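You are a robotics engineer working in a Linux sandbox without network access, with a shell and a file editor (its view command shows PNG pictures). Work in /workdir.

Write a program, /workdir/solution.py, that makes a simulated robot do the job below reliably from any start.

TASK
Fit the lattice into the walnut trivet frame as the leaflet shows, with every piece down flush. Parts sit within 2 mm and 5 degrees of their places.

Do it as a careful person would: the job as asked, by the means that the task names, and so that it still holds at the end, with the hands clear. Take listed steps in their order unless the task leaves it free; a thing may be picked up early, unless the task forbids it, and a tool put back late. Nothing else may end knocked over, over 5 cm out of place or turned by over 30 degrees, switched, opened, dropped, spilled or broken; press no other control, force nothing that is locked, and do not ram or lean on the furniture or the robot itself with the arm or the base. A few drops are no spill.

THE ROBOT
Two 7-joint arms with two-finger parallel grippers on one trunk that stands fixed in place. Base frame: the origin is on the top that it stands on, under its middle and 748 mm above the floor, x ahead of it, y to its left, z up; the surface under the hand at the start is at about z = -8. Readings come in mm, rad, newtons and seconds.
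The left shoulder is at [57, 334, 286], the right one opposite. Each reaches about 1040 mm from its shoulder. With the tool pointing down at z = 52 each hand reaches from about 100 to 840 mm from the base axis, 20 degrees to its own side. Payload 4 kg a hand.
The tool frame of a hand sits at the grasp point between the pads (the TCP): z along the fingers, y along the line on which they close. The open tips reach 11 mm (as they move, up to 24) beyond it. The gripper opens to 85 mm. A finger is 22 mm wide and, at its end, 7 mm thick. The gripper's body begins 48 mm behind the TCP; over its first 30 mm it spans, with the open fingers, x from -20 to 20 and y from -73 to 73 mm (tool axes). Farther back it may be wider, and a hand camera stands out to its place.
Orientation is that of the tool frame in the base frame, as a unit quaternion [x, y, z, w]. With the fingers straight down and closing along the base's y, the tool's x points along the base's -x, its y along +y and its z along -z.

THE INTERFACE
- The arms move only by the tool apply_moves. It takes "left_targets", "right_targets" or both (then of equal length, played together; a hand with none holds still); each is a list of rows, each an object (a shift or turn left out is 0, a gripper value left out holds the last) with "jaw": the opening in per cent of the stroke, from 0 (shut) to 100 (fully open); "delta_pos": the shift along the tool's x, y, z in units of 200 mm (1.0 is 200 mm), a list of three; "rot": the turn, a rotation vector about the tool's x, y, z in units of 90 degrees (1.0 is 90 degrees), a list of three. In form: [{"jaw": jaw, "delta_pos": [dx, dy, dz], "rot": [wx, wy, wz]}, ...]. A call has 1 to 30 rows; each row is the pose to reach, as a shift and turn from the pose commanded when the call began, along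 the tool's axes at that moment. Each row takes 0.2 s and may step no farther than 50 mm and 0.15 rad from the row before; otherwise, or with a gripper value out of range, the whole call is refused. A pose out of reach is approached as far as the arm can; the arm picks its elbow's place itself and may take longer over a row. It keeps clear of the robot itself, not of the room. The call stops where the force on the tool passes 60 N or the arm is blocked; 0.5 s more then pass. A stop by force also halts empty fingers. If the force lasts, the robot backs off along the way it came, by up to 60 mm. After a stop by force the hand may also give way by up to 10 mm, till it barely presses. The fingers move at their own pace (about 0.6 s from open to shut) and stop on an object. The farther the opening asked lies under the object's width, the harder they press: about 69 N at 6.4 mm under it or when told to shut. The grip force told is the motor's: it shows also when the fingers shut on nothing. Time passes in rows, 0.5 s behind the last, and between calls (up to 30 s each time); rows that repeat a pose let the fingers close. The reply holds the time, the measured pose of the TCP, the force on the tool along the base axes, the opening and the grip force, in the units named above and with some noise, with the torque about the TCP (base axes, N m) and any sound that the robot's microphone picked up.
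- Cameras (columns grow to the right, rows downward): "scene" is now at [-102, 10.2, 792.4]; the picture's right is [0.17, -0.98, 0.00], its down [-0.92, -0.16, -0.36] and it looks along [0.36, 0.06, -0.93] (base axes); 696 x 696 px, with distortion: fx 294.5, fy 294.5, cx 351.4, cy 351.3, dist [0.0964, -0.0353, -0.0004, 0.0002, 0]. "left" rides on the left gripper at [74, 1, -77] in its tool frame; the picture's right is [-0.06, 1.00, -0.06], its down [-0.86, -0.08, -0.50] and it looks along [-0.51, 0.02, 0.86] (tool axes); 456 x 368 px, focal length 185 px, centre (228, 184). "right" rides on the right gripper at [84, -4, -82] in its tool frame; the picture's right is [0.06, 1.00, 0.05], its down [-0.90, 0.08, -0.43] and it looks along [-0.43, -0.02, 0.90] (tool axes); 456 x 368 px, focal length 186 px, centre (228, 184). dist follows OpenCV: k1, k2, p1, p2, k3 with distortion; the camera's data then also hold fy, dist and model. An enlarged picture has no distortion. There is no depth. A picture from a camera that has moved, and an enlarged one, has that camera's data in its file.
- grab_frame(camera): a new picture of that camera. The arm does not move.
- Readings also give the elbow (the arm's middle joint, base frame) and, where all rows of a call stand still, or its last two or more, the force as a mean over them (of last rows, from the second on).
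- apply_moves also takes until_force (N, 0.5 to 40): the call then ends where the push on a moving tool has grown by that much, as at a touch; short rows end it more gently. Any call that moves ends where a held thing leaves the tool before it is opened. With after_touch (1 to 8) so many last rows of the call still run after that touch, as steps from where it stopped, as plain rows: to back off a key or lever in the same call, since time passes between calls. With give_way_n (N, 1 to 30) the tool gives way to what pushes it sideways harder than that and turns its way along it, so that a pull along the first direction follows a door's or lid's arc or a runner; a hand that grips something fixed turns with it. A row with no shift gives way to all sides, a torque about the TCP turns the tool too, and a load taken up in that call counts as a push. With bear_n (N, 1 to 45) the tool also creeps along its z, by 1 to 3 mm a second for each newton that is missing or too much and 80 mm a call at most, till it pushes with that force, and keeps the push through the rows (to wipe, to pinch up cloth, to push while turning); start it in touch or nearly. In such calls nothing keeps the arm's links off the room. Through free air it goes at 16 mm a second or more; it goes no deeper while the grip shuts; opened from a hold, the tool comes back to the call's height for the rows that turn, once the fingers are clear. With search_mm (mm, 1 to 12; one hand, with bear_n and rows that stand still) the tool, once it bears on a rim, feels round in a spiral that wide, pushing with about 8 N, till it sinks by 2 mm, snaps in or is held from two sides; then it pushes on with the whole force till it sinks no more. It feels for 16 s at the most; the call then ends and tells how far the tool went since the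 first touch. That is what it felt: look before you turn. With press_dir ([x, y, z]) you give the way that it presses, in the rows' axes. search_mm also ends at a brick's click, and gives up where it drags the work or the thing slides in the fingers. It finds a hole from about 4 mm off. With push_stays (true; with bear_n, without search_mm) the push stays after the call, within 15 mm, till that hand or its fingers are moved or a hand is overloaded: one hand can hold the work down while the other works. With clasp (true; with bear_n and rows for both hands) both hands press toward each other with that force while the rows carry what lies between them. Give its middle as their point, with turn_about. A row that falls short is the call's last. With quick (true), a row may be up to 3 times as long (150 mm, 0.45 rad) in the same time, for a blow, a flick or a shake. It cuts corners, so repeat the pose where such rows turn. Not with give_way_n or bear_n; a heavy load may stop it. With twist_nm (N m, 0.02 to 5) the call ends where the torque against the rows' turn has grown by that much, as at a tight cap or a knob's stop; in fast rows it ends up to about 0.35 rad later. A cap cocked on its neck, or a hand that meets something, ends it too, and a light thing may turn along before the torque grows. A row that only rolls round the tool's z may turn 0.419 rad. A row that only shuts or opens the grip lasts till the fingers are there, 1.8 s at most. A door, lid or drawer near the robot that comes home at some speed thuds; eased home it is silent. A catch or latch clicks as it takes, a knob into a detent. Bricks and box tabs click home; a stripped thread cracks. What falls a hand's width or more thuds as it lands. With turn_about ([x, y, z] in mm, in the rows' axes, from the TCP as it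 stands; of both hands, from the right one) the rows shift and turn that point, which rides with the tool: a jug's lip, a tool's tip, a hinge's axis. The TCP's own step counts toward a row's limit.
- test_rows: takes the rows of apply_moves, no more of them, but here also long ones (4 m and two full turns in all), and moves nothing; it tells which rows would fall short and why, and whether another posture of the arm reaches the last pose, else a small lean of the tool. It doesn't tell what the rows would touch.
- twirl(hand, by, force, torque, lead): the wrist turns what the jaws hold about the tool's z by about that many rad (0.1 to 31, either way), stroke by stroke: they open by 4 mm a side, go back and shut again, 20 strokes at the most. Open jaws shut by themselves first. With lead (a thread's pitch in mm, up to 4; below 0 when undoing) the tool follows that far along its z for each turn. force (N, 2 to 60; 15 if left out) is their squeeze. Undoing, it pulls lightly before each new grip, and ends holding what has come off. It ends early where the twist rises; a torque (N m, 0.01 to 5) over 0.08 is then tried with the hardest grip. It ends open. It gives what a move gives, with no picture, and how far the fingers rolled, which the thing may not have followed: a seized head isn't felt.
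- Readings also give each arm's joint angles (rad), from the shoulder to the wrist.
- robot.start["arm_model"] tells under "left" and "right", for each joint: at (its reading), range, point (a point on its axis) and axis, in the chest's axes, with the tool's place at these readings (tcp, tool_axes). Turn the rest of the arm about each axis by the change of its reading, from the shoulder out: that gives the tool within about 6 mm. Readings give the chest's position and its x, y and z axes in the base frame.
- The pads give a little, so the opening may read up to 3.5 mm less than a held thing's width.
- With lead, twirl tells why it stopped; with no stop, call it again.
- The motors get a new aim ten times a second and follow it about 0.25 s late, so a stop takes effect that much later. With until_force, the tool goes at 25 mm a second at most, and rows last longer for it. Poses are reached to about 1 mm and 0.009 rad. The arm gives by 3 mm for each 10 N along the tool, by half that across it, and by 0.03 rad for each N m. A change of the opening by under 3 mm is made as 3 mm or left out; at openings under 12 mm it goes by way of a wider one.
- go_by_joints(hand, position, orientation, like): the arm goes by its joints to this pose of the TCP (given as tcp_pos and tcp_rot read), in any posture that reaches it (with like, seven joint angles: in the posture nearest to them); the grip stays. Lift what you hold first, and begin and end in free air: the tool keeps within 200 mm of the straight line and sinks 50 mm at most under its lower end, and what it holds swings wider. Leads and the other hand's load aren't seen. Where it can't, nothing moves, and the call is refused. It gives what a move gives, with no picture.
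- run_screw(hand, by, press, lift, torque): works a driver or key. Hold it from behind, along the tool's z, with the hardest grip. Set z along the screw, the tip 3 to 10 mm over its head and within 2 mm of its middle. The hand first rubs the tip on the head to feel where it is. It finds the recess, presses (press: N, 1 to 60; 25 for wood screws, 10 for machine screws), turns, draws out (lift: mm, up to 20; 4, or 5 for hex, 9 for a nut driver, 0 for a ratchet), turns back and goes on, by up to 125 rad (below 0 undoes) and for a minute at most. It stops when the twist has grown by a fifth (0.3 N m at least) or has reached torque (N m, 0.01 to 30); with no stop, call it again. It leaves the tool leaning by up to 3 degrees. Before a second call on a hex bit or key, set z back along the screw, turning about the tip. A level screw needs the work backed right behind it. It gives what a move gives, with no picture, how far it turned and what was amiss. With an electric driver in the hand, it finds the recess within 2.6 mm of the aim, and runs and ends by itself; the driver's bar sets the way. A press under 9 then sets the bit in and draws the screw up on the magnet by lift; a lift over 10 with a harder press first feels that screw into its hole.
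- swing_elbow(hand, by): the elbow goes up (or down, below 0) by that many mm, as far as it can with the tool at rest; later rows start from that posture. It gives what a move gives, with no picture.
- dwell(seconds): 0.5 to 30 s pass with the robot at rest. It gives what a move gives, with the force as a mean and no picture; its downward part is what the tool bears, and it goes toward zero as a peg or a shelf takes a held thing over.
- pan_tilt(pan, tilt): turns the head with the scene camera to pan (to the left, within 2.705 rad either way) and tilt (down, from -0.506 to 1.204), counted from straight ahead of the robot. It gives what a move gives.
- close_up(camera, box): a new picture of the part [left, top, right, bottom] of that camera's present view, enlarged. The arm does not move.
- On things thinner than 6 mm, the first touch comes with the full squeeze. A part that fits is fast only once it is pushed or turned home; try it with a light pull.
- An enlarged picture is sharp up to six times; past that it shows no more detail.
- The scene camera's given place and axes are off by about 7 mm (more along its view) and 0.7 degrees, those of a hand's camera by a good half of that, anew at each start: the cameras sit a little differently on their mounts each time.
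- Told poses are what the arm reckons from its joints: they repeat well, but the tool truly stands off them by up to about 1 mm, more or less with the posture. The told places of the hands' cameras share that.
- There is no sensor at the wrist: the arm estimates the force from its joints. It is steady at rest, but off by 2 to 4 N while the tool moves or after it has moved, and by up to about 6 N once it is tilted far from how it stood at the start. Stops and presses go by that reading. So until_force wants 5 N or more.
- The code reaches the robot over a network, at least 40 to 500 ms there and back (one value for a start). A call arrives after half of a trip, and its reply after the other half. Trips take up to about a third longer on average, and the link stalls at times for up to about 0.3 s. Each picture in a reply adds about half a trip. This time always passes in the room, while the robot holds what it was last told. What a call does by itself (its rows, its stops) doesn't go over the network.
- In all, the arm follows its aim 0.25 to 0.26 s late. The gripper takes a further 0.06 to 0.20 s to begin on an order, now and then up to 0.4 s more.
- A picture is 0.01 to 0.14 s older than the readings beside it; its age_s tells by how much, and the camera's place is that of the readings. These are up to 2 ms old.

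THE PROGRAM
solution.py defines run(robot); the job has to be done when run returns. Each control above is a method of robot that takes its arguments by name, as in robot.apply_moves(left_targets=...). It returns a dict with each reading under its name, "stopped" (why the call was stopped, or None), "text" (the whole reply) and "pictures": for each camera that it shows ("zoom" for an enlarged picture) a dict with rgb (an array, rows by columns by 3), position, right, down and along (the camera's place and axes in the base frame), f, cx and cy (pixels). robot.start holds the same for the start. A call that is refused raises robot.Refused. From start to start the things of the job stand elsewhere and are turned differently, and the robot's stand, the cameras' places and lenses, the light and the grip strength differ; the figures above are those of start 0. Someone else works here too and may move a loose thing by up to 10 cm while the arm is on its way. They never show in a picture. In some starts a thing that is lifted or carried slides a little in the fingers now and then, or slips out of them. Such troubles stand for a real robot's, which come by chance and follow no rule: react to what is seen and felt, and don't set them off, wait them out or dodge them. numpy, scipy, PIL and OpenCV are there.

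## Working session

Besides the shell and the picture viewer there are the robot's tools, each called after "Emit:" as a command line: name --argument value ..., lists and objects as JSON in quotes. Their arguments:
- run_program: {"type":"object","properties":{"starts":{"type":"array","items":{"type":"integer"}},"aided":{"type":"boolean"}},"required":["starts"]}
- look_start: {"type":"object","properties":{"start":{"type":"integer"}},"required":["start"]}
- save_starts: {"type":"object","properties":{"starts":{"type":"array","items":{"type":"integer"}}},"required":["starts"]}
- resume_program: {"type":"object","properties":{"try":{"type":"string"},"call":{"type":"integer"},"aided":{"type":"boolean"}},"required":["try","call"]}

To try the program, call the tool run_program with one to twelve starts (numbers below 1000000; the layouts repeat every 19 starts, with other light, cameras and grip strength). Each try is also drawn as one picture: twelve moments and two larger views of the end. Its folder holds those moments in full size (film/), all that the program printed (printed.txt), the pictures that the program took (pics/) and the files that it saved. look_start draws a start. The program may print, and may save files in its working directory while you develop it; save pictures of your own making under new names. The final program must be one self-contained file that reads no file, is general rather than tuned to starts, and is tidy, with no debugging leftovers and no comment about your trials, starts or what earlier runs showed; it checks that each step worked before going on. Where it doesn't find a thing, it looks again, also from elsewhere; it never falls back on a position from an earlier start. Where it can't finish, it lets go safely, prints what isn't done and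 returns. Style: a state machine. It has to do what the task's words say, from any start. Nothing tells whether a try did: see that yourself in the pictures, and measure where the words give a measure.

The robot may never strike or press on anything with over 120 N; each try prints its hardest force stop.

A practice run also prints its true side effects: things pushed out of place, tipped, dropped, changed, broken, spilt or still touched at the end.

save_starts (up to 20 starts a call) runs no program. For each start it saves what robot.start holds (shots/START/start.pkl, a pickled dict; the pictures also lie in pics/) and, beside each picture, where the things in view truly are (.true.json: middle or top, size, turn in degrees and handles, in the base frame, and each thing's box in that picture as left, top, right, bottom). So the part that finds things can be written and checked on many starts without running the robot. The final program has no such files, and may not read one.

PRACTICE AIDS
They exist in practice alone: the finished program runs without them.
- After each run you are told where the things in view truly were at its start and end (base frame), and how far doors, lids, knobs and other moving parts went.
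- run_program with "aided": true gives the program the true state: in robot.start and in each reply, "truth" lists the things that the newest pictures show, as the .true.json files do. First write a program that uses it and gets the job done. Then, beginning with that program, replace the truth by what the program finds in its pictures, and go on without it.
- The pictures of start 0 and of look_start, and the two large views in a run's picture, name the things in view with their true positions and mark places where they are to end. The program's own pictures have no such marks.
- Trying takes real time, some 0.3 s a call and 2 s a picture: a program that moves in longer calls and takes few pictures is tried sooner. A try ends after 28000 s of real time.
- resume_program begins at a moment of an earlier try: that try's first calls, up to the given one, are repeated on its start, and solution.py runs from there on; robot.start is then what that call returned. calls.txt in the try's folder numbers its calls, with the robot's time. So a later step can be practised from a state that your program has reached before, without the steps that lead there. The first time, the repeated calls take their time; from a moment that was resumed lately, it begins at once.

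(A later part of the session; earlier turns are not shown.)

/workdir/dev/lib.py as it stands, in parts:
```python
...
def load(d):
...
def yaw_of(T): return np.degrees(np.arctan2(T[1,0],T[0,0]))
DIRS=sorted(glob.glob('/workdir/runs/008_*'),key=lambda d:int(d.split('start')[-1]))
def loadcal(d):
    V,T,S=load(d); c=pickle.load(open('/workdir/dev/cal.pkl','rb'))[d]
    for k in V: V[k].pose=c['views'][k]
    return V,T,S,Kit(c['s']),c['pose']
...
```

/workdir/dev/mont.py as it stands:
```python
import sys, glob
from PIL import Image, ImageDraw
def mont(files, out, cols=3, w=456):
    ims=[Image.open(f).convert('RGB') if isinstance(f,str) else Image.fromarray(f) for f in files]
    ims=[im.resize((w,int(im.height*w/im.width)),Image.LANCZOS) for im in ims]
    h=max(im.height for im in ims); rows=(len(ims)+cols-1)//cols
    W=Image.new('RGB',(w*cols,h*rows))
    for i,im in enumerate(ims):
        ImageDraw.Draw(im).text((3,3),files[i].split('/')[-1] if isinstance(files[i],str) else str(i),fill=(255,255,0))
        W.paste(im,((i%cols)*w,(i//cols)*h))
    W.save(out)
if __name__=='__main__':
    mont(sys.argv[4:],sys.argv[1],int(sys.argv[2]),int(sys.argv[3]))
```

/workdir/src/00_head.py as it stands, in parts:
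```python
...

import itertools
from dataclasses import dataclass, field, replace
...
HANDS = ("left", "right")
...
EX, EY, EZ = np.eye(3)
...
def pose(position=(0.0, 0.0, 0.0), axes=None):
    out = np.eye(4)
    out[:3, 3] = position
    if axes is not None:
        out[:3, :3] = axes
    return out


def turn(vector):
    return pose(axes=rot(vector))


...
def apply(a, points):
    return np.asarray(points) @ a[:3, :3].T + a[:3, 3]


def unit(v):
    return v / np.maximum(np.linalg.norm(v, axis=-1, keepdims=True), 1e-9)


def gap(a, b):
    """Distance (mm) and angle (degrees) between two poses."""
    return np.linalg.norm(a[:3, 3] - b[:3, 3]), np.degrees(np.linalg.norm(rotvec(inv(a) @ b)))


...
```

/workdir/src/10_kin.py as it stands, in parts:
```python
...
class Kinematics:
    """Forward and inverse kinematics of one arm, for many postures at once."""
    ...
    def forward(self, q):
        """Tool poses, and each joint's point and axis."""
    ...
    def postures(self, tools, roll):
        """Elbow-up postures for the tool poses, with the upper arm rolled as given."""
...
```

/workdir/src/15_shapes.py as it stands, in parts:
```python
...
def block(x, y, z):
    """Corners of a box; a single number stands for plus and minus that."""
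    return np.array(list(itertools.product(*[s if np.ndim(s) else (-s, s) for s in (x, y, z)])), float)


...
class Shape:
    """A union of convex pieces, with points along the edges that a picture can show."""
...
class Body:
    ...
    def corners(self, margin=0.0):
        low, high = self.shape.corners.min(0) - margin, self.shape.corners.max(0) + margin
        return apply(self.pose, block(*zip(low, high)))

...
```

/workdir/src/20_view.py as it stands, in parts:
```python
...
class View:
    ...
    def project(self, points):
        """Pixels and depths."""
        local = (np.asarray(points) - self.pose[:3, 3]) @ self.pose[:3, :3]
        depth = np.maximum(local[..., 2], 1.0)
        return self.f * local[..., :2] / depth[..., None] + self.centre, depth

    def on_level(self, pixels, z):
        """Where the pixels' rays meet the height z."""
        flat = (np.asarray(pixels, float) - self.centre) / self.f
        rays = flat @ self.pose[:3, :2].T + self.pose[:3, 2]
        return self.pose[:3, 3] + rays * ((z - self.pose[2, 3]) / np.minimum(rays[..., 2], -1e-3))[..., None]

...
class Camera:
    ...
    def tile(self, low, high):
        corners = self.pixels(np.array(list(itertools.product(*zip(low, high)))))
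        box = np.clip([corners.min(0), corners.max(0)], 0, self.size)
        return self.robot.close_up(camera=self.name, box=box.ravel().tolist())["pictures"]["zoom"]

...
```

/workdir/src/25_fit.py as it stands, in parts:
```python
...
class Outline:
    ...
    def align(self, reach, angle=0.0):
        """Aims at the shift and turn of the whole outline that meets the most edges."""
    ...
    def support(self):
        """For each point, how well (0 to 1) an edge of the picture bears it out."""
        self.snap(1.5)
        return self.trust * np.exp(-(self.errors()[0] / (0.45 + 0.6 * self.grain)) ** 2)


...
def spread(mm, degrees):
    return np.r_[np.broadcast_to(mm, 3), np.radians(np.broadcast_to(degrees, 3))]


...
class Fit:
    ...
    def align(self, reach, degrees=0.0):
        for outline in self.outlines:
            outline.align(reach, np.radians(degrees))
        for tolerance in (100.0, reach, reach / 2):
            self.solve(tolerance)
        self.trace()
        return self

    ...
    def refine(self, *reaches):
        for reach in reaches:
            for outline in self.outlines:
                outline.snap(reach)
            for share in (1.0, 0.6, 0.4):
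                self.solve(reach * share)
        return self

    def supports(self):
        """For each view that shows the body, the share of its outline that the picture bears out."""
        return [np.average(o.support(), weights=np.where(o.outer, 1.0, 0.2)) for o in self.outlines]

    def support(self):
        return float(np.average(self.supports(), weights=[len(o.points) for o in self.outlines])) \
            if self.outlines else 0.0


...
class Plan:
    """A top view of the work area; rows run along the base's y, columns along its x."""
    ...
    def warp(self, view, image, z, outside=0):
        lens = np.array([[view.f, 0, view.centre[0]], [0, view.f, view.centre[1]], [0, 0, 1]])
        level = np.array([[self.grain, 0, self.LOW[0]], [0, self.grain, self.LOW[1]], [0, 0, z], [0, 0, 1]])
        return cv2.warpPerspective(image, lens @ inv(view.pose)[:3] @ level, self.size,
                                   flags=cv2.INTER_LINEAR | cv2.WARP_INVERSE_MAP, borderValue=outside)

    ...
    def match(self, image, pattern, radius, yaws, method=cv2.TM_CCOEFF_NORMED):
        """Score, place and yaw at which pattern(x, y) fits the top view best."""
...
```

View /workdir/pics/m.png

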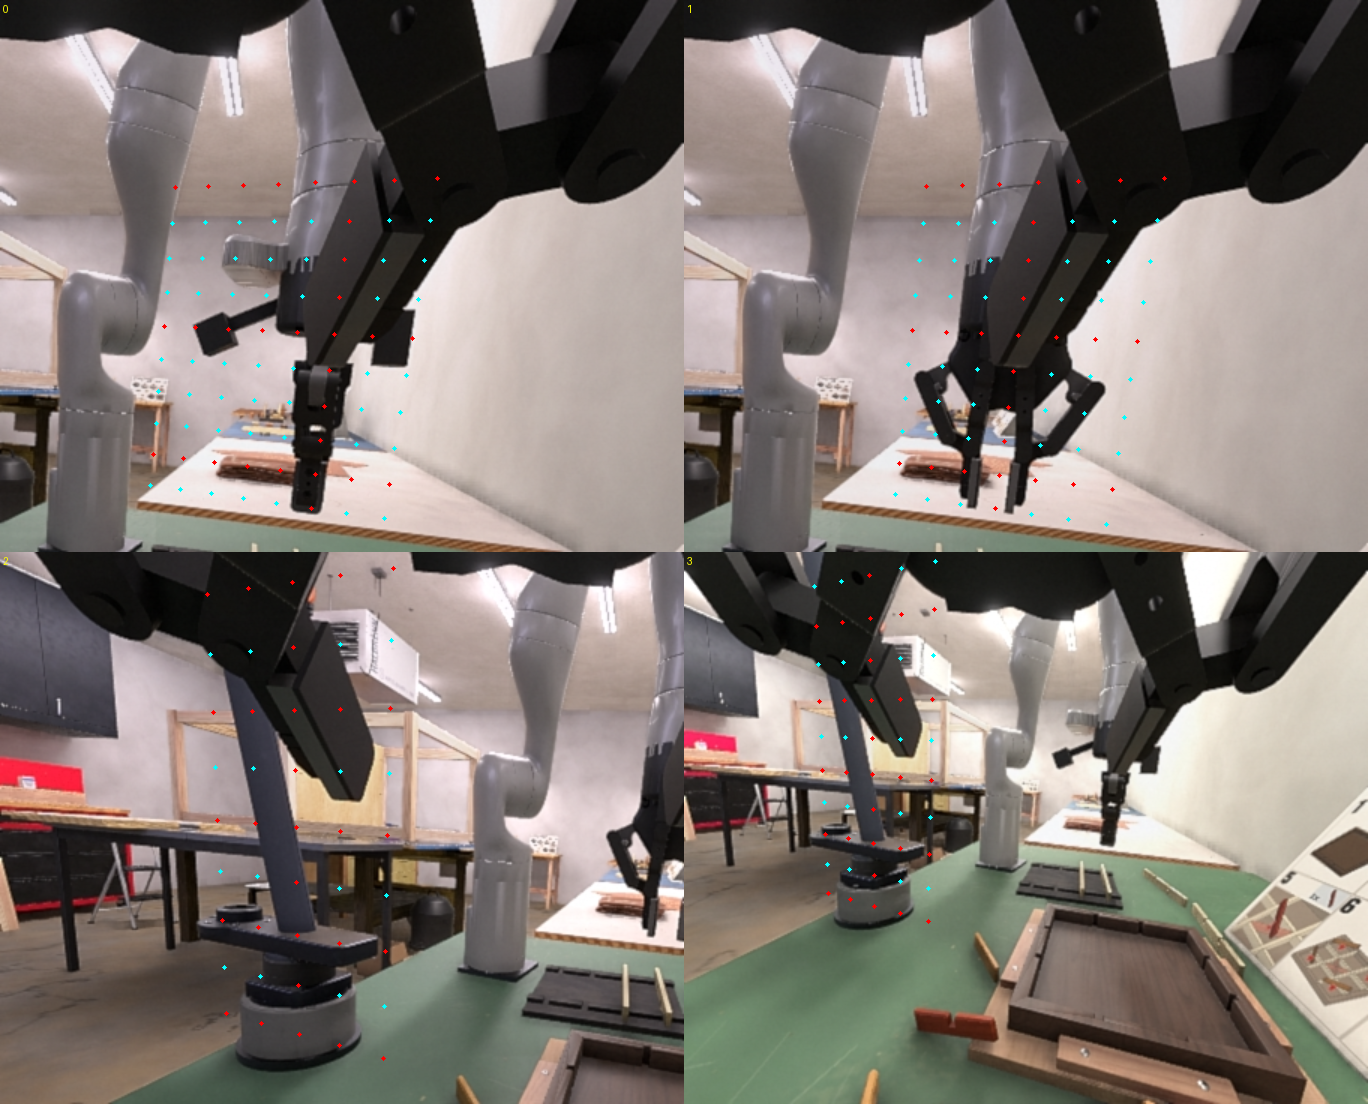

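```bash
cd /workdir && sed -i 's/^import itertools/import functools\nimport itertools/' src/00_head.py && cat > src/17_robot.py <<'EOF'
# ---------------------------------------------------------------- the robot's own bulk

@dataclass(eq=False)
class Balls:
    centres: np.ndarray
    radii: np.ndarray

    def distance(self, points):
        flat = points.reshape(-1, 3)
        squares = (flat ** 2).sum(1)[:, None] - 2 * flat @ self.centres.T + (self.centres ** 2).sum(1)
        return (np.sqrt(np.abs(squares)) - self.radii).min(1).reshape(points.shape[:-1])

    def hides(self, points, eye):
        rays, centres = points - eye, self.centres - eye
        along = np.clip(unit(rays) @ centres.T, 0, np.linalg.norm(rays, axis=1)[:, None])
        return (np.linalg.norm(along[..., None] * unit(rays)[:, None] - centres, axis=2) < self.radii).any(1)

    def paint(self, view, image, value):
        directions = unit(block((-1, -0.4, 0.4, 1), (-1, -0.4, 0.4, 1), (-1, -0.4, 0.4, 1)))
        for centre, radius in zip(self.centres, self.radii):
            pixels, depth = view.project(centre + radius * directions)
            if depth.min() > 5:
                cv2.fillConvexPoly(image, cv2.convexHull(np.int32(pixels)), value)


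MAST = Body(Shape([block(62, 62, (-20, 85)), block((-112, 88), 28, (82, 108)),
                   np.concatenate([block(24, 24, (100,)), block((-170, -120), 24, (780,))])]), np.eye(4), "mast")
ARM_FEET = Body(Shape([block((4, 116), (side * 274, side * 386), (-20, 3)) for side in (1, -1)]), np.eye(4), "foot")
FULL_OPENING = 85.0
PAD_HALF = 11.0


def tip_reach(opening):
    """How far the finger tips stand beyond the TCP."""
    return np.sqrt(57.0 ** 2 - ((opening - 12) / 2) ** 2) - 33.0


@functools.lru_cache(maxsize=None)
def hand_shape(opening):
    y, z = opening / 2, tip_reach(opening)
    finger = [block(PAD_HALF, (y, y + 7), (z - 38, z)), block(8, (y + 7, y + 13.5), (z - 38, z - 6)),
              np.concatenate([block(14, (y + 1, y + 18), (z - 35,)), block(20, (y + 1, y + 35), (z - 46,)),
                              block(20, (8, 67 + 0.07 * opening), (-76, -60))])]
    body = [block(22, 36, (-80, -48)), block((-52, 40), 43, (-170, -76)), block((40, 88), 48, (-170, -128)),
            np.concatenate([block((92, 108), 18, (-112, -88)), block((40,), 8, (-125, -108))])]
    return Shape(finger + [piece * (1, -1, 1) for piece in finger] + body)


@functools.lru_cache(maxsize=None)
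def hand_points(opening):
    """Points on the hand and its camera, close-set near the finger tips."""
    y, z = opening / 2, tip_reach(opening)
    across = tuple(np.linspace(-1, 1, 5))
    finger = np.concatenate([block(across, (y, y + 3.5, y + 7), (z, z - 12)) * (PAD_HALF, 1, 1),
                             block((-8, 0, 8), (y + 13.5,), (z - 6, z - 20))])
    camera = block((62, 100), 18, (-76,))
    return np.concatenate([finger, finger * (1, -1, 1), hand_shape(opening).corners, camera])


def arm_balls(joints, tools):
    """Centres and radii of balls that cover an arm down to the hand, for many postures."""
    foot, wrist_end = joints[:, 0] - 120 * EZ, tools[:, :3, 3] - 195 * tools[:, :3, 2]
    links = ((foot, joints[:, 1], (52, 52, 52, 52, 55, 62, 72)), (joints[:, 1], joints[:, 3], (72, 70, 62, 54, 52, 54, 62, 68, 70)),
             (joints[:, 3], joints[:, 5], (70, 64, 54, 46, 46, 52, 58)), (joints[:, 5], wrist_end, (58, 54, 46, 42)))
    centres = [a + (b - a) * t for a, b, radii in links for t in np.linspace(0, 1, len(radii))]
    return np.stack(centres, 1), np.concatenate([radii for _, _, radii in links]).astype(float)


def arm_bulk(kinematics, q, opening, tool=None):
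    tools, joints, _ = kinematics.forward(q)
    centres, radii = arm_balls(joints, tools)
    return [Balls(centres[0], radii), Body(hand_shape(round(opening)), tools[0] if tool is None else tool, "hand")]
EOF
cat > src/30_survey.py <<'EOF'
# ---------------------------------------------------------------- what lies on the table

class Tints:
    """A coarse copy of a view in terms of redness, yellowness and lightness, and what lies behind each pixel."""

    TABLE, HOLDER, JIG, FRAME, HIDDEN = range(5)

    def __init__(self, view, jig):
        k = min(1.0, np.linalg.norm(jig.centre - view.pose[:3, 3]) / view.f / 1.2)
        rgb = cv2.resize(view.rgb, None, fx=k, fy=k, interpolation=cv2.INTER_AREA)
        self.view = replace(view, rgb=rgb, f=view.f * k, centre=(view.centre + 0.5) * k - 0.5)
        r, g, b = np.log(cv2.GaussianBlur(np.float32(rgb), (0, 0), 0.7) + 4).transpose(2, 0, 1)
        self.values = np.stack([r - g, g - b, r])
        self.label([(jig, self.JIG)])
        rows, columns = np.mgrid[:rgb.shape[0]:4, :rgb.shape[1]:4]
        spots = self.view.on_level(np.stack([columns, rows], -1), 0.0)
        near = (self.labels[::4, ::4] == self.TABLE) & (np.abs(spots - jig.centre + 100 * EX) < (280, 650, 99)).all(-1)
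        samples = self.values[:, ::4, ::4][:, near] if near.any() else self.values.reshape(3, -1)
        self.table = np.median(samples[:, samples[0] <= np.percentile(samples[0], 60)], axis=1)
        self.green = self.values[0] < 0.55 * self.table[0]

    def label(self, bodies):
        self.labels = np.zeros(self.values.shape[1:], np.uint8)
        for body, label in [*bodies, *((blocker, self.HIDDEN) for blocker in self.view.blockers)]:
            body.paint(self.view, self.labels, label)
        self.labels = cv2.dilate(self.labels, np.ones((3, 3), np.uint8))

    def relative_to(self, label, default):
        chosen = self.labels == label
        usual = np.median(self.values[:, chosen], axis=1) if chosen.sum() > 300 else np.float32(default)
        return self.values - usual[:, None, None]

    def vote(self, mask):
        """1 where the mask holds, -1 where it doesn't, 0 where the table can't be seen."""
        return np.where(self.labels == self.TABLE, np.where(mask, 1, -1), 0).astype(np.float32)

    def dark_grey(self):
        red, yellow, light = self.values
        return ~self.green & (red + yellow < 0.3) & (light < self.table[2] + 0.3)

    def wood(self):
        """Evidence (-1 to 1) that a pixel shows a loose part."""
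        red, yellow, _ = self.relative_to(self.HOLDER, (0.02, 0.04, 0))
        light = self.values[2] - self.table[2]
        warm = np.exp(light) * (1 - np.exp(-red - yellow)) > 0.2
        evidence = np.where(~self.green & (red > -0.07) & (warm | (light > 0.45)), 1, -1).astype(np.float32)
        for label, against in ((self.JIG, -0.3), (self.FRAME, -0.8)):
            red, yellow, light = self.relative_to(label, (0.15, 0.25, 4.7))
            odd = np.sqrt((red / 0.04) ** 2 + (yellow / 0.07) ** 2 + (np.maximum(light, 0) / 0.17) ** 2)
            foreign = ((odd > 3) & (light > -0.3) & ~self.green) | (red > 0.3)
            foreign = cv2.morphologyEx(np.uint8(foreign), cv2.MORPH_OPEN, np.ones((3, 3), np.uint8)) > 0
            chosen = self.labels == label
            evidence[chosen] = np.where(foreign, 0.8, np.where(odd < 2, against, 0))[chosen]
        evidence[self.labels == self.HIDDEN] = 0
        return evidence


def leaflet_shape(width):
    """A leaning board; its origin is the middle of its lower edge."""
    return Shape([np.concatenate([block(0.5, (0, 0.458), (0,)), block(0.5, (0.365, 0.375), (0.632,))]) * width], 12.0)


def notch_score(fit):
    """How well the pictures bear out the edges of the part's notches."""
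    half = fit.body.shape.half
    middle = half[0] * Kit.PITCH / 2 / Kit.STRIP if fit.body.kind == "strip" else 0.0
    return sum((outline.support() - 0.4)[np.abs(np.abs(outline.points[:, 0]) - middle) < 1.7 * half[1]].sum()
               for outline in fit.outlines)


PART_DOUBT = spread(5, (8, 5, 5))


def fit_part(part, views, others, rolls=(0, 90), reach=4.0):
    """The best fit of a part near the given pose, whichever way it is rolled about its length."""
    def attempt(body, *reaches):
        return Fit(body, views, PART_DOUBT, others).align(reaches[0], 3).refine(*reaches[1:])

    best = max((attempt(part.at(part.pose @ turn(np.radians(roll) * EX)), reach, 2.5, 1.5, 1.0) for roll in rolls),
               key=Fit.support)
    flips = (0.0,) if part.kind == "cherry" else (0.0, np.pi)
    return max((Fit(best.body.at(best.body.pose @ turn(flip * EX)), views, PART_DOUBT, others).refine(1.5, 1.0, 0.7)
                for flip in flips), key=notch_score)


class Scene:
    """What is known of the table and the things on it."""

    def __init__(self, kit, frame_pose):
        self.kit = kit
        self.jig, self.frame = Body(kit.jig, frame_pose, "jig"), Body(kit.frame, frame_pose, "frame")
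        self.plan = Plan(2.5)
        self.table_area = self.leaflet = None
        self.holders, self.loose, self.fitted = [], [], []

    @property
    def table_z(self):
        return self.jig.centre[2] - self.kit.rim_height

    def fixtures(self):
        return [self.jig, *self.holders, ARM_FEET] + ([self.leaflet] if self.leaflet else [])

    def things(self, without=None):
        return [thing for thing in (*self.fixtures(), *self.loose, *self.fitted) if thing is not without]

    def around(self, body, without=None):
        return [thing for thing in self.things(without or body)
                if thing.distance(body.centre) < body.shape.half.max() + 60]

    def votes(self, tints, images, height):
        return sum(self.plan.warp(t.view, image, self.table_z + height) for t, image in zip(tints, images))

    def label(self, tints, hidden=()):
        bodies = [(holder, Tints.HOLDER) for holder in self.holders] + [(self.jig, Tints.JIG), (self.frame, Tints.FRAME)]
        hidden = [ARM_FEET, *hidden] + ([self.leaflet] if self.leaflet else [])
        for tint in tints:
            tint.label(bodies + [(body, Tints.HIDDEN) for body in hidden])

    def survey(self, views):
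        tints = [Tints(view, self.jig) for view in views]
        if self.table_area is None:
            self.find_table(tints)
        self.find_leaflet(views, tints)
        self.find_holders(views, tints)
        self.loose = self.find_parts(views, self.fitted, tints)

    def find_table(self, tints):
        green = np.uint8(self.votes(tints, [t.vote(t.green) for t in tints], 0) > 0.5)
        green = cv2.morphologyEx(green, cv2.MORPH_OPEN, np.ones((9, 9), np.uint8))
        _, labels, stats, _ = cv2.connectedComponentsWithStats(cv2.dilate(green, np.ones((41, 41), np.uint8)))
        green[labels != 1 + stats[1:, cv2.CC_STAT_AREA].argmax()] = 0
        self.table_area = cv2.fillConvexPoly(np.zeros_like(green), cv2.convexHull(cv2.findNonZero(green)), 1)

    def find_leaflet(self, views, tints):
        if self.leaflet and Fit(self.leaflet, views, FIXED).refine(1.5).support() > 0.3:
            return
        paper = [t.vote(~t.green & ~(t.dark_grey() & (t.values[0] < 0.12))) for t in tints]
        image = np.clip(self.votes(tints, paper, 0), -1, 1) * self.table_area
        found = []
        for width in range(370, 471, 20):
            def pattern(x, y):
                inside = (abs(x) < width / 2) & (y > 0)
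                return np.where(inside, 1, -1) * (abs(x) < width / 2 + 25) * (abs(y) < 25)
            padded = cv2.copyMakeBorder(image, 0, 0, 0, 120, cv2.BORDER_CONSTANT)
            found.append((*self.plan.match(padded, pattern, 262, np.radians(np.arange(-130, -49, 2.5)), cv2.TM_CCORR), width))
        _, place, yaw, width = max(found, key=lambda item: item[0])
        start = Body(leaflet_shape(width), pose((*place, self.table_z)) @ turn(yaw * EZ), "leaflet")
        fit = Fit(start, views, spread((10, 10, 1), (0.1, 0.1, 3)), scale_doubt=0.04).refine(10, 8, 5, 3, 2)
        self.leaflet = Body(leaflet_shape(width * fit.scale), fit.body.pose, "leaflet")

    def find_holders(self, views, tints):
        self.holders = []
        doubt = spread((5, 5, 0.5), (0.1, 0.1, 3))
        shapes = list(self.kit.holders)
        while shapes:
            self.label(tints)
            image = np.clip(self.votes(tints, [t.vote(t.dark_grey()) for t in tints], 9), -1, 1)
            image[self.table_area == 0] = -1
            fits = []
            for shape in shapes:
                def pattern(x, y):
                    outside = np.maximum(abs(x) - shape.half[0], abs(y) - shape.half[1])
                    return np.where(outside < 0, 1, -1) * (outside < 12)
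                _, place, yaw = self.plan.match(image, pattern, 175, np.radians(np.arange(0, 180, 3)), cv2.TM_CCORR)
                for extra in (0, np.pi / 2):
                    start = Body(shape, pose((*place, self.table_z)) @ turn((yaw + extra) * EZ), "holder")
                    fits.append(Fit(start, views, doubt, [self.jig]).align(8, 4).refine(3, 2, 1))
            best = max(fits, key=Fit.support)
            if best.support() < 0.3:
                break
            self.holders.append(best.body)
            shapes.remove(best.body.shape)

    def find_parts(self, views, known, tints=None, area=None):
        """The parts that the views show, apart from the known ones."""
        tints = tints or [Tints(view, self.jig) for view in views]
        self.label(tints, known)
        evidence = [tint.wood() for tint in tints]
        redness = [tint.relative_to(Tints.HOLDER, (0.02, 0, 0))[0] for tint in tints]
        heights = np.arange(3.0, 52.0, 6.0)
        unsearched, parts, best = self.table_area * (1 if area is None else area), [], None
        for _ in range(45):
            if best is None:
                soft = [cv2.GaussianBlur(image, (0, 0), 1.6) for image in evidence]
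                stack = np.array([self.votes(tints, soft, height) for height in heights])
                best = cv2.GaussianBlur(np.maximum(stack.max(0), 0), (0, 0), 2.0)
            _, score, _, cell = cv2.minMaxLoc(best * unsearched)
            if score < 0.3:
                break
            cv2.circle(unsearched, cell, 6, 0, -1)
            seed = np.append(self.plan.place(*cell), self.table_z + heights[stack[:, cell[1], cell[0]].argmax()])
            part = self.part_at(seed, views, tints, soft, redness, [*known, *parts])
            if part:
                parts.append(part)
                best = None
                for tint, image in zip(tints, evidence):
                    Body(Shape([part.corners(1.5)]), np.eye(4)).paint(tint.view, image, -0.1)
        return parts

    def part_at(self, seed, views, tints, soft, redness, known):
        """Lays a bar of a part's length through the seed, then fits the part that has its colour."""
        def sample(images, points):
            return np.array([cv2.remap(image, np.float32(t.view.project(points)[0]), None, cv2.INTER_LINEAR)
                             for t, image in zip(tints, images)])

        def line(bars, half):
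            yaw, pitch = bars[:, 3], bars[:, 4]
            along = np.stack([np.cos(yaw) * np.cos(pitch), np.sin(yaw) * np.cos(pitch), -np.sin(pitch)], 1)
            return bars[:, None, :3] + np.linspace(2 - half, half - 2, int(half / 2))[:, None] * along[:, None]

        def lay(half):
            bars = np.c_[seed + random.normal(0, (2, 2, 4), (2000, 3)), random.uniform(0, np.pi, 2000),
                         random.normal(0, 6 / half, 2000) * random.integers(0, 2, 2000)]
            bars[:, :3] = line(bars, half)[np.arange(2000), random.integers(0, int(half / 2), 2000)]
            for noise in (3.0, 2.0, 1.5, 1.0, 0.6, 0.0):
                points = line(bars, half)
                score = sample(soft, points).sum(0).mean(1) - 0.5 * np.abs(bars[:, 4]) - 0.003 * bars[:, 2]
                score -= np.maximum(self.table_z + 2 - points[..., 2].min(1), 0)
                bars = np.tile(bars[np.argsort(-score)[:12]], (40, 1))
                bars[12:] += noise * random.normal(0, (1, 1, 1, 1.5 / half, 1.5 / half), (468, 5))
            return bars[:1]

        def colour(bar, half):
            points = line(bar, half)
            wood = sample(soft, points) > 0.4
            red = np.median(sample(redness, points)[wood]) if wood.any() else 0.0
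            return ("strip", "cherry", "red")[int(red > 0.125) + int(red > 0.45)], wood.any(0).mean()

        random = np.random.default_rng(0)
        half = self.kit.parts["red"].half[0]
        kind, cover = colour(bar := lay(half), half)
        if kind == "strip":
            half = self.kit.parts[kind].half[0]
            cover = colour(bar := lay(half), half)[1]
        if cover < 0.3:
            return None
        x, y, z, yaw, pitch = bar[0]
        guess = Body(self.kit.parts[kind], pose((x, y, z)) @ turn(yaw * EZ) @ turn(pitch * EY), kind)
        others = [thing for thing in (*self.fixtures(), *known) if thing.distance(guess.centre) < half + 60]
        fits = [fit_part(guess, views, others)]
        if fits[0].support() < 0.72:
            fits += [fit_part(guess, views, others, (-45, 0, 45, 90), 7.0), fit_part(fits[0].body, views, others)]
        fit = max(fits, key=Fit.support)
        spine = apply(fit.body.pose, np.outer(np.linspace(-0.9, 0.9, 9) * half, EX))
        buried = np.mean([thing.distance(spine) < -1 for thing in others], axis=1).max() if others else 0.0
        sunk = fit.body.corners()[:, 2].min() < self.table_z - 5
        fit.body.note = (fit.supports(), cover, buried, sunk)
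        self.tried.append(fit.body)
        return fit.body if fit.support() > 0.55 and buried < 0.3 and not sunk else None
EOF
cat >> dev/lib.py <<'EOF'
def add_blockers(V,S):
    K={h:Kinematics(S,h) for h in HANDS}
    for v in V.values():
        v.blockers=[MAST]+[b for h in HANDS for b in arm_bulk(K[h],v.r[h+'_joint angles'],v.r[h+'_gripper_width'])]
def perr(p,kind,P):
    best=None
    for sym in [np.eye(4),turn(np.pi*EZ)]+([turn(np.pi*EX),turn(np.pi*EY)] if kind=='cherry' else []):
        g=gap(p.pose@sym,P)
        if best is None or g[1]<best[1]: best=g
    return best
EOF
cat > dev/t6.py <<'EOF'
from lib import *
GT=pickle.load(open('gt.pkl','rb')); ims=[]
for d in DIRS:
    V,T,S,kit,FP=loadcal(d); add_blockers(V,S); vs=list(V.values())[:3]
    t0=time.time(); sc=Scene(kit,FP); sc.tried=[]; sc.survey(vs)
    lf=[t for t in T if 'leaflet' in t['name']][0]; L=sc.leaflet; w=2*L.shape.half[0]
    print(d[-7:],'t %.1f'%(time.time()-t0),'parts',len(sc.loose),'tried',len(sc.tried),'leaf',L.corners().mean(0)-lf['centre'],'%.0f %.1f'%(w-lf['size'][0],yaw_of(L.pose)-lf['yaw']),'%.2f'%Fit(L,vs,FIXED).refine(1.5).support(),'hold',[round(min(np.linalg.norm(h.centre[:2]-t['centre'][:2]) for t in T)) for h in sc.holders], 'minsup %.2f'%min(np.mean(p.note[0]) for p in sc.loose),'maxrej %.2f'%max([0]+[np.mean(p.note[0]) for p in sc.tried if p not in sc.loose]))
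    used=set()
    for k,P in GT[d]:
        c=min(sc.loose,key=lambda p:np.linalg.norm(p.centre-P[:3,3])); e=perr(c,k,P); used.add(c)
        if c.kind!=k or e[0]>1.5 or e[1]>6: print('   BAD',k,P[:3,3],c.kind,np.array(e),c.note)
    for p in sc.loose:
        if p not in used: print('   EXTRA',p.kind,p.centre,p.note)
    uu,vv=np.meshgrid(np.linspace(-.5,.5,720),np.linspace(.42,0,230))
    pts=apply(L.pose,np.stack([uu*w,vv*.365*w,vv*.632*w],-1))
    ims.append(cv2.remap(vs[0].rgb,np.float32(vs[0].project(pts)[0]),None,cv2.INTER_LINEAR))
mont(ims,'/workdir/pics/m.png',3,520)
EOF
cd dev && python3 t6.py
```

```text
_start0 t 12.1 parts 10 tried 45 leaf [ 18.7  -29.07  20.05] 62 -0.4 0.81 hold [0, 1] minsup 0.82 maxrej 0.66
_start1 t 10.4 parts 10 tried 42 leaf [0.55 0.78 1.09] 1 0.1 0.81 hold [1, 0] minsup 0.87 maxrej 0.52
_start2 t 10.3 parts 11 tried 45 leaf [10.16  5.08 13.94] 41 -0.2 0.54 hold [0, 1] minsup 0.62 maxrej 0.51
   EXTRA strip [453.52 738.78  32.32] ([np.float64(0.6468832550021042), np.float64(0.6023952495761298)], np.float64(1.0), 0.0, np.False_)
_start3 t 11.3 parts 11 tried 45 leaf [ 7.57 19.59 12.87] 38 0.1 0.80 hold [1, 1] minsup 0.60 maxrej 0.53
   EXTRA cherry [489.61 731.87  32.14] ([np.float64(0.5883605945555229), np.float64(0.6035497964699054)], np.float64(1.0), 0.0, np.False_)
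_start4 t 14.3 parts 8 tried 45 leaf [ 9.39 -9.84  9.03] 25 -0.2 0.66 hold [0, 1] minsup 0.72 maxrej 0.47
   BAD cherry [ 499.86 -160.81   14.18] red [297.04  44.12] ([np.float64(0.9368272674514364), np.float64(0.8889791773249022), np.float64(0.892097462017161)], np.float64(1.0), np.float64(0.0), np.False_)
   BAD cherry [ 396.54 -248.16    2.77] red [209.39  66.05] ([np.float64(0.9368272674514364), np.float64(0.8889791773249022), np.float64(0.892097462017161)], np.float64(1.0), np.float64(0.0), np.False_)
   BAD red [ 463.5  -456.54   10.95] cherry [196.68 179.65] ([np.float64(0.9207060461939293), np.float64(0.9121781972238073), np.float64(0.9400172893166315)], np.float64(1.0), np.float64(0.0), np.False_)
   EXTRA strip [-76.7  175.59  -2.64] ([np.float64(0.9887687750150252), np.float64(0.3975716762007316), np.float64(0.7850173257075683)], np.float64(1.0), np.float64(0.0), np.False_)
_start5 t 15.7 parts 11 tried 45 leaf [ 14.44 -30.2   26.49] 63 -0.1 0.70 hold [1, 1] minsup 0.57 maxrej 0.55
   BAD red [ 513.13 -340.77    8.48] red [121.31 179.55] ([np.float64(0.899785893748831), np.float64(0.8387105758901809), np.float64(0.8202192914007054)], np.float64(1.0), np.float64(0.0), np.False_)
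   EXTRA strip [-59.78 204.18   0.26] ([np.float64(0.7561329011564852), np.float64(0.383822208151237), np.float64(0.7434410084793349)], np.float64(1.0), np.float64(0.0), np.False_)
   EXTRA strip [ -59.35 -187.4     2.97] ([np.float64(0.5171516794402105), np.float64(0.4753120647886426), np.float64(0.7076735417626886)], np.float64(1.0), np.float64(0.0), np.False_)
_start6 t 15.4 parts 10 tried 45 leaf [12.39  1.72 16.81] 52 -0.0 0.68 hold [0, 1] minsup 0.78 maxrej 0.49
   BAD strip [245.65 377.38  13.87] strip [0.72 6.31] ([np.float64(0.9609776570239469), np.float64(0.708977583855412), np.float64(0.9527731218095509)], np.float64(0.98), np.float64(0.0), np.False_)
_start7 t 10.3 parts 10 tried 43 leaf [15.48 -9.45 23.02] 69 0.0 0.35 hold [1, 0] minsup 0.81 maxrej 0.50
_start8 t 15.7 parts 10 tried 45 leaf [  9.58 -14.73  14.14] 43 0.4 0.68 hold [1, 1] minsup 0.85 maxrej 0.43
start22 t 15.2 parts 11 tried 45 leaf [  6.15 -15.5   13.84] 31 0.1 0.65 hold [1, 1] minsup 0.83 maxrej 0.79
   EXTRA strip [-91.12 218.68  -0.39] ([np.float64(0.9893959302331264), np.float64(0.8927692277249958), np.float64(0.8421397176913511)], np.float64(1.0), np.float64(0.0), np.False_)
start23 t 13.2 parts 9 tried 45 leaf [ 11.03 -13.08   8.76] 31 -0.3 0.66 hold [0, 1] minsup 0.65 maxrej 0.46
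   BAD cherry [ 499.46 -161.03   12.39] cherry [135.55  69.68] ([np.float64(0.8842211211664787), np.float64(0.8988175344104974), np.float64(0.7483174626007929)], np.float64(1.0), np.float64(0.0), np.False_)
   BAD red [ 462.92 -456.38    9.25] cherry [196.62 179.89] ([np.float64(0.9001988908081456), np.float64(0.9032079756891954), np.float64(0.9416198655955939)], np.float64(1.0), np.float64(0.0), np.False_)
   EXTRA strip [-76.17 153.88  -6.65] ([np.float64(0.4111913624276141), np.float64(0.650641229724813), np.float64(0.8994123892590346)], np.float64(1.0), np.float64(0.0), np.False_)
start27 t 13.0 parts 9 tried 45 leaf [  4.11 -10.82   8.51] 21 0.3 0.67 hold [1, 0] minsup 0.66 maxrej 0.43
   BAD red [ 495.76 -198.7     2.94] cherry [ 67.08 110.46] ([np.float64(0.8114149481510805), np.float64(0.8391926287428216), np.float64(0.881381158738129)], np.float64(1.0), np.float64(0.0), np.False_)
   BAD red [342.87 350.36  11.52] strip [173.56 179.74] ([np.float64(0.967856168006327), np.float64(0.9044232996074563), np.float64(0.9183988906884831)], np.float64(1.0), np.float64(0.0), np.False_)
   EXTRA strip [508.57 674.61  28.67] ([np.float64(0.678385368708591), np.float64(0.6328318822635594)], np.float64(1.0), 0.0, np.False_)
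```

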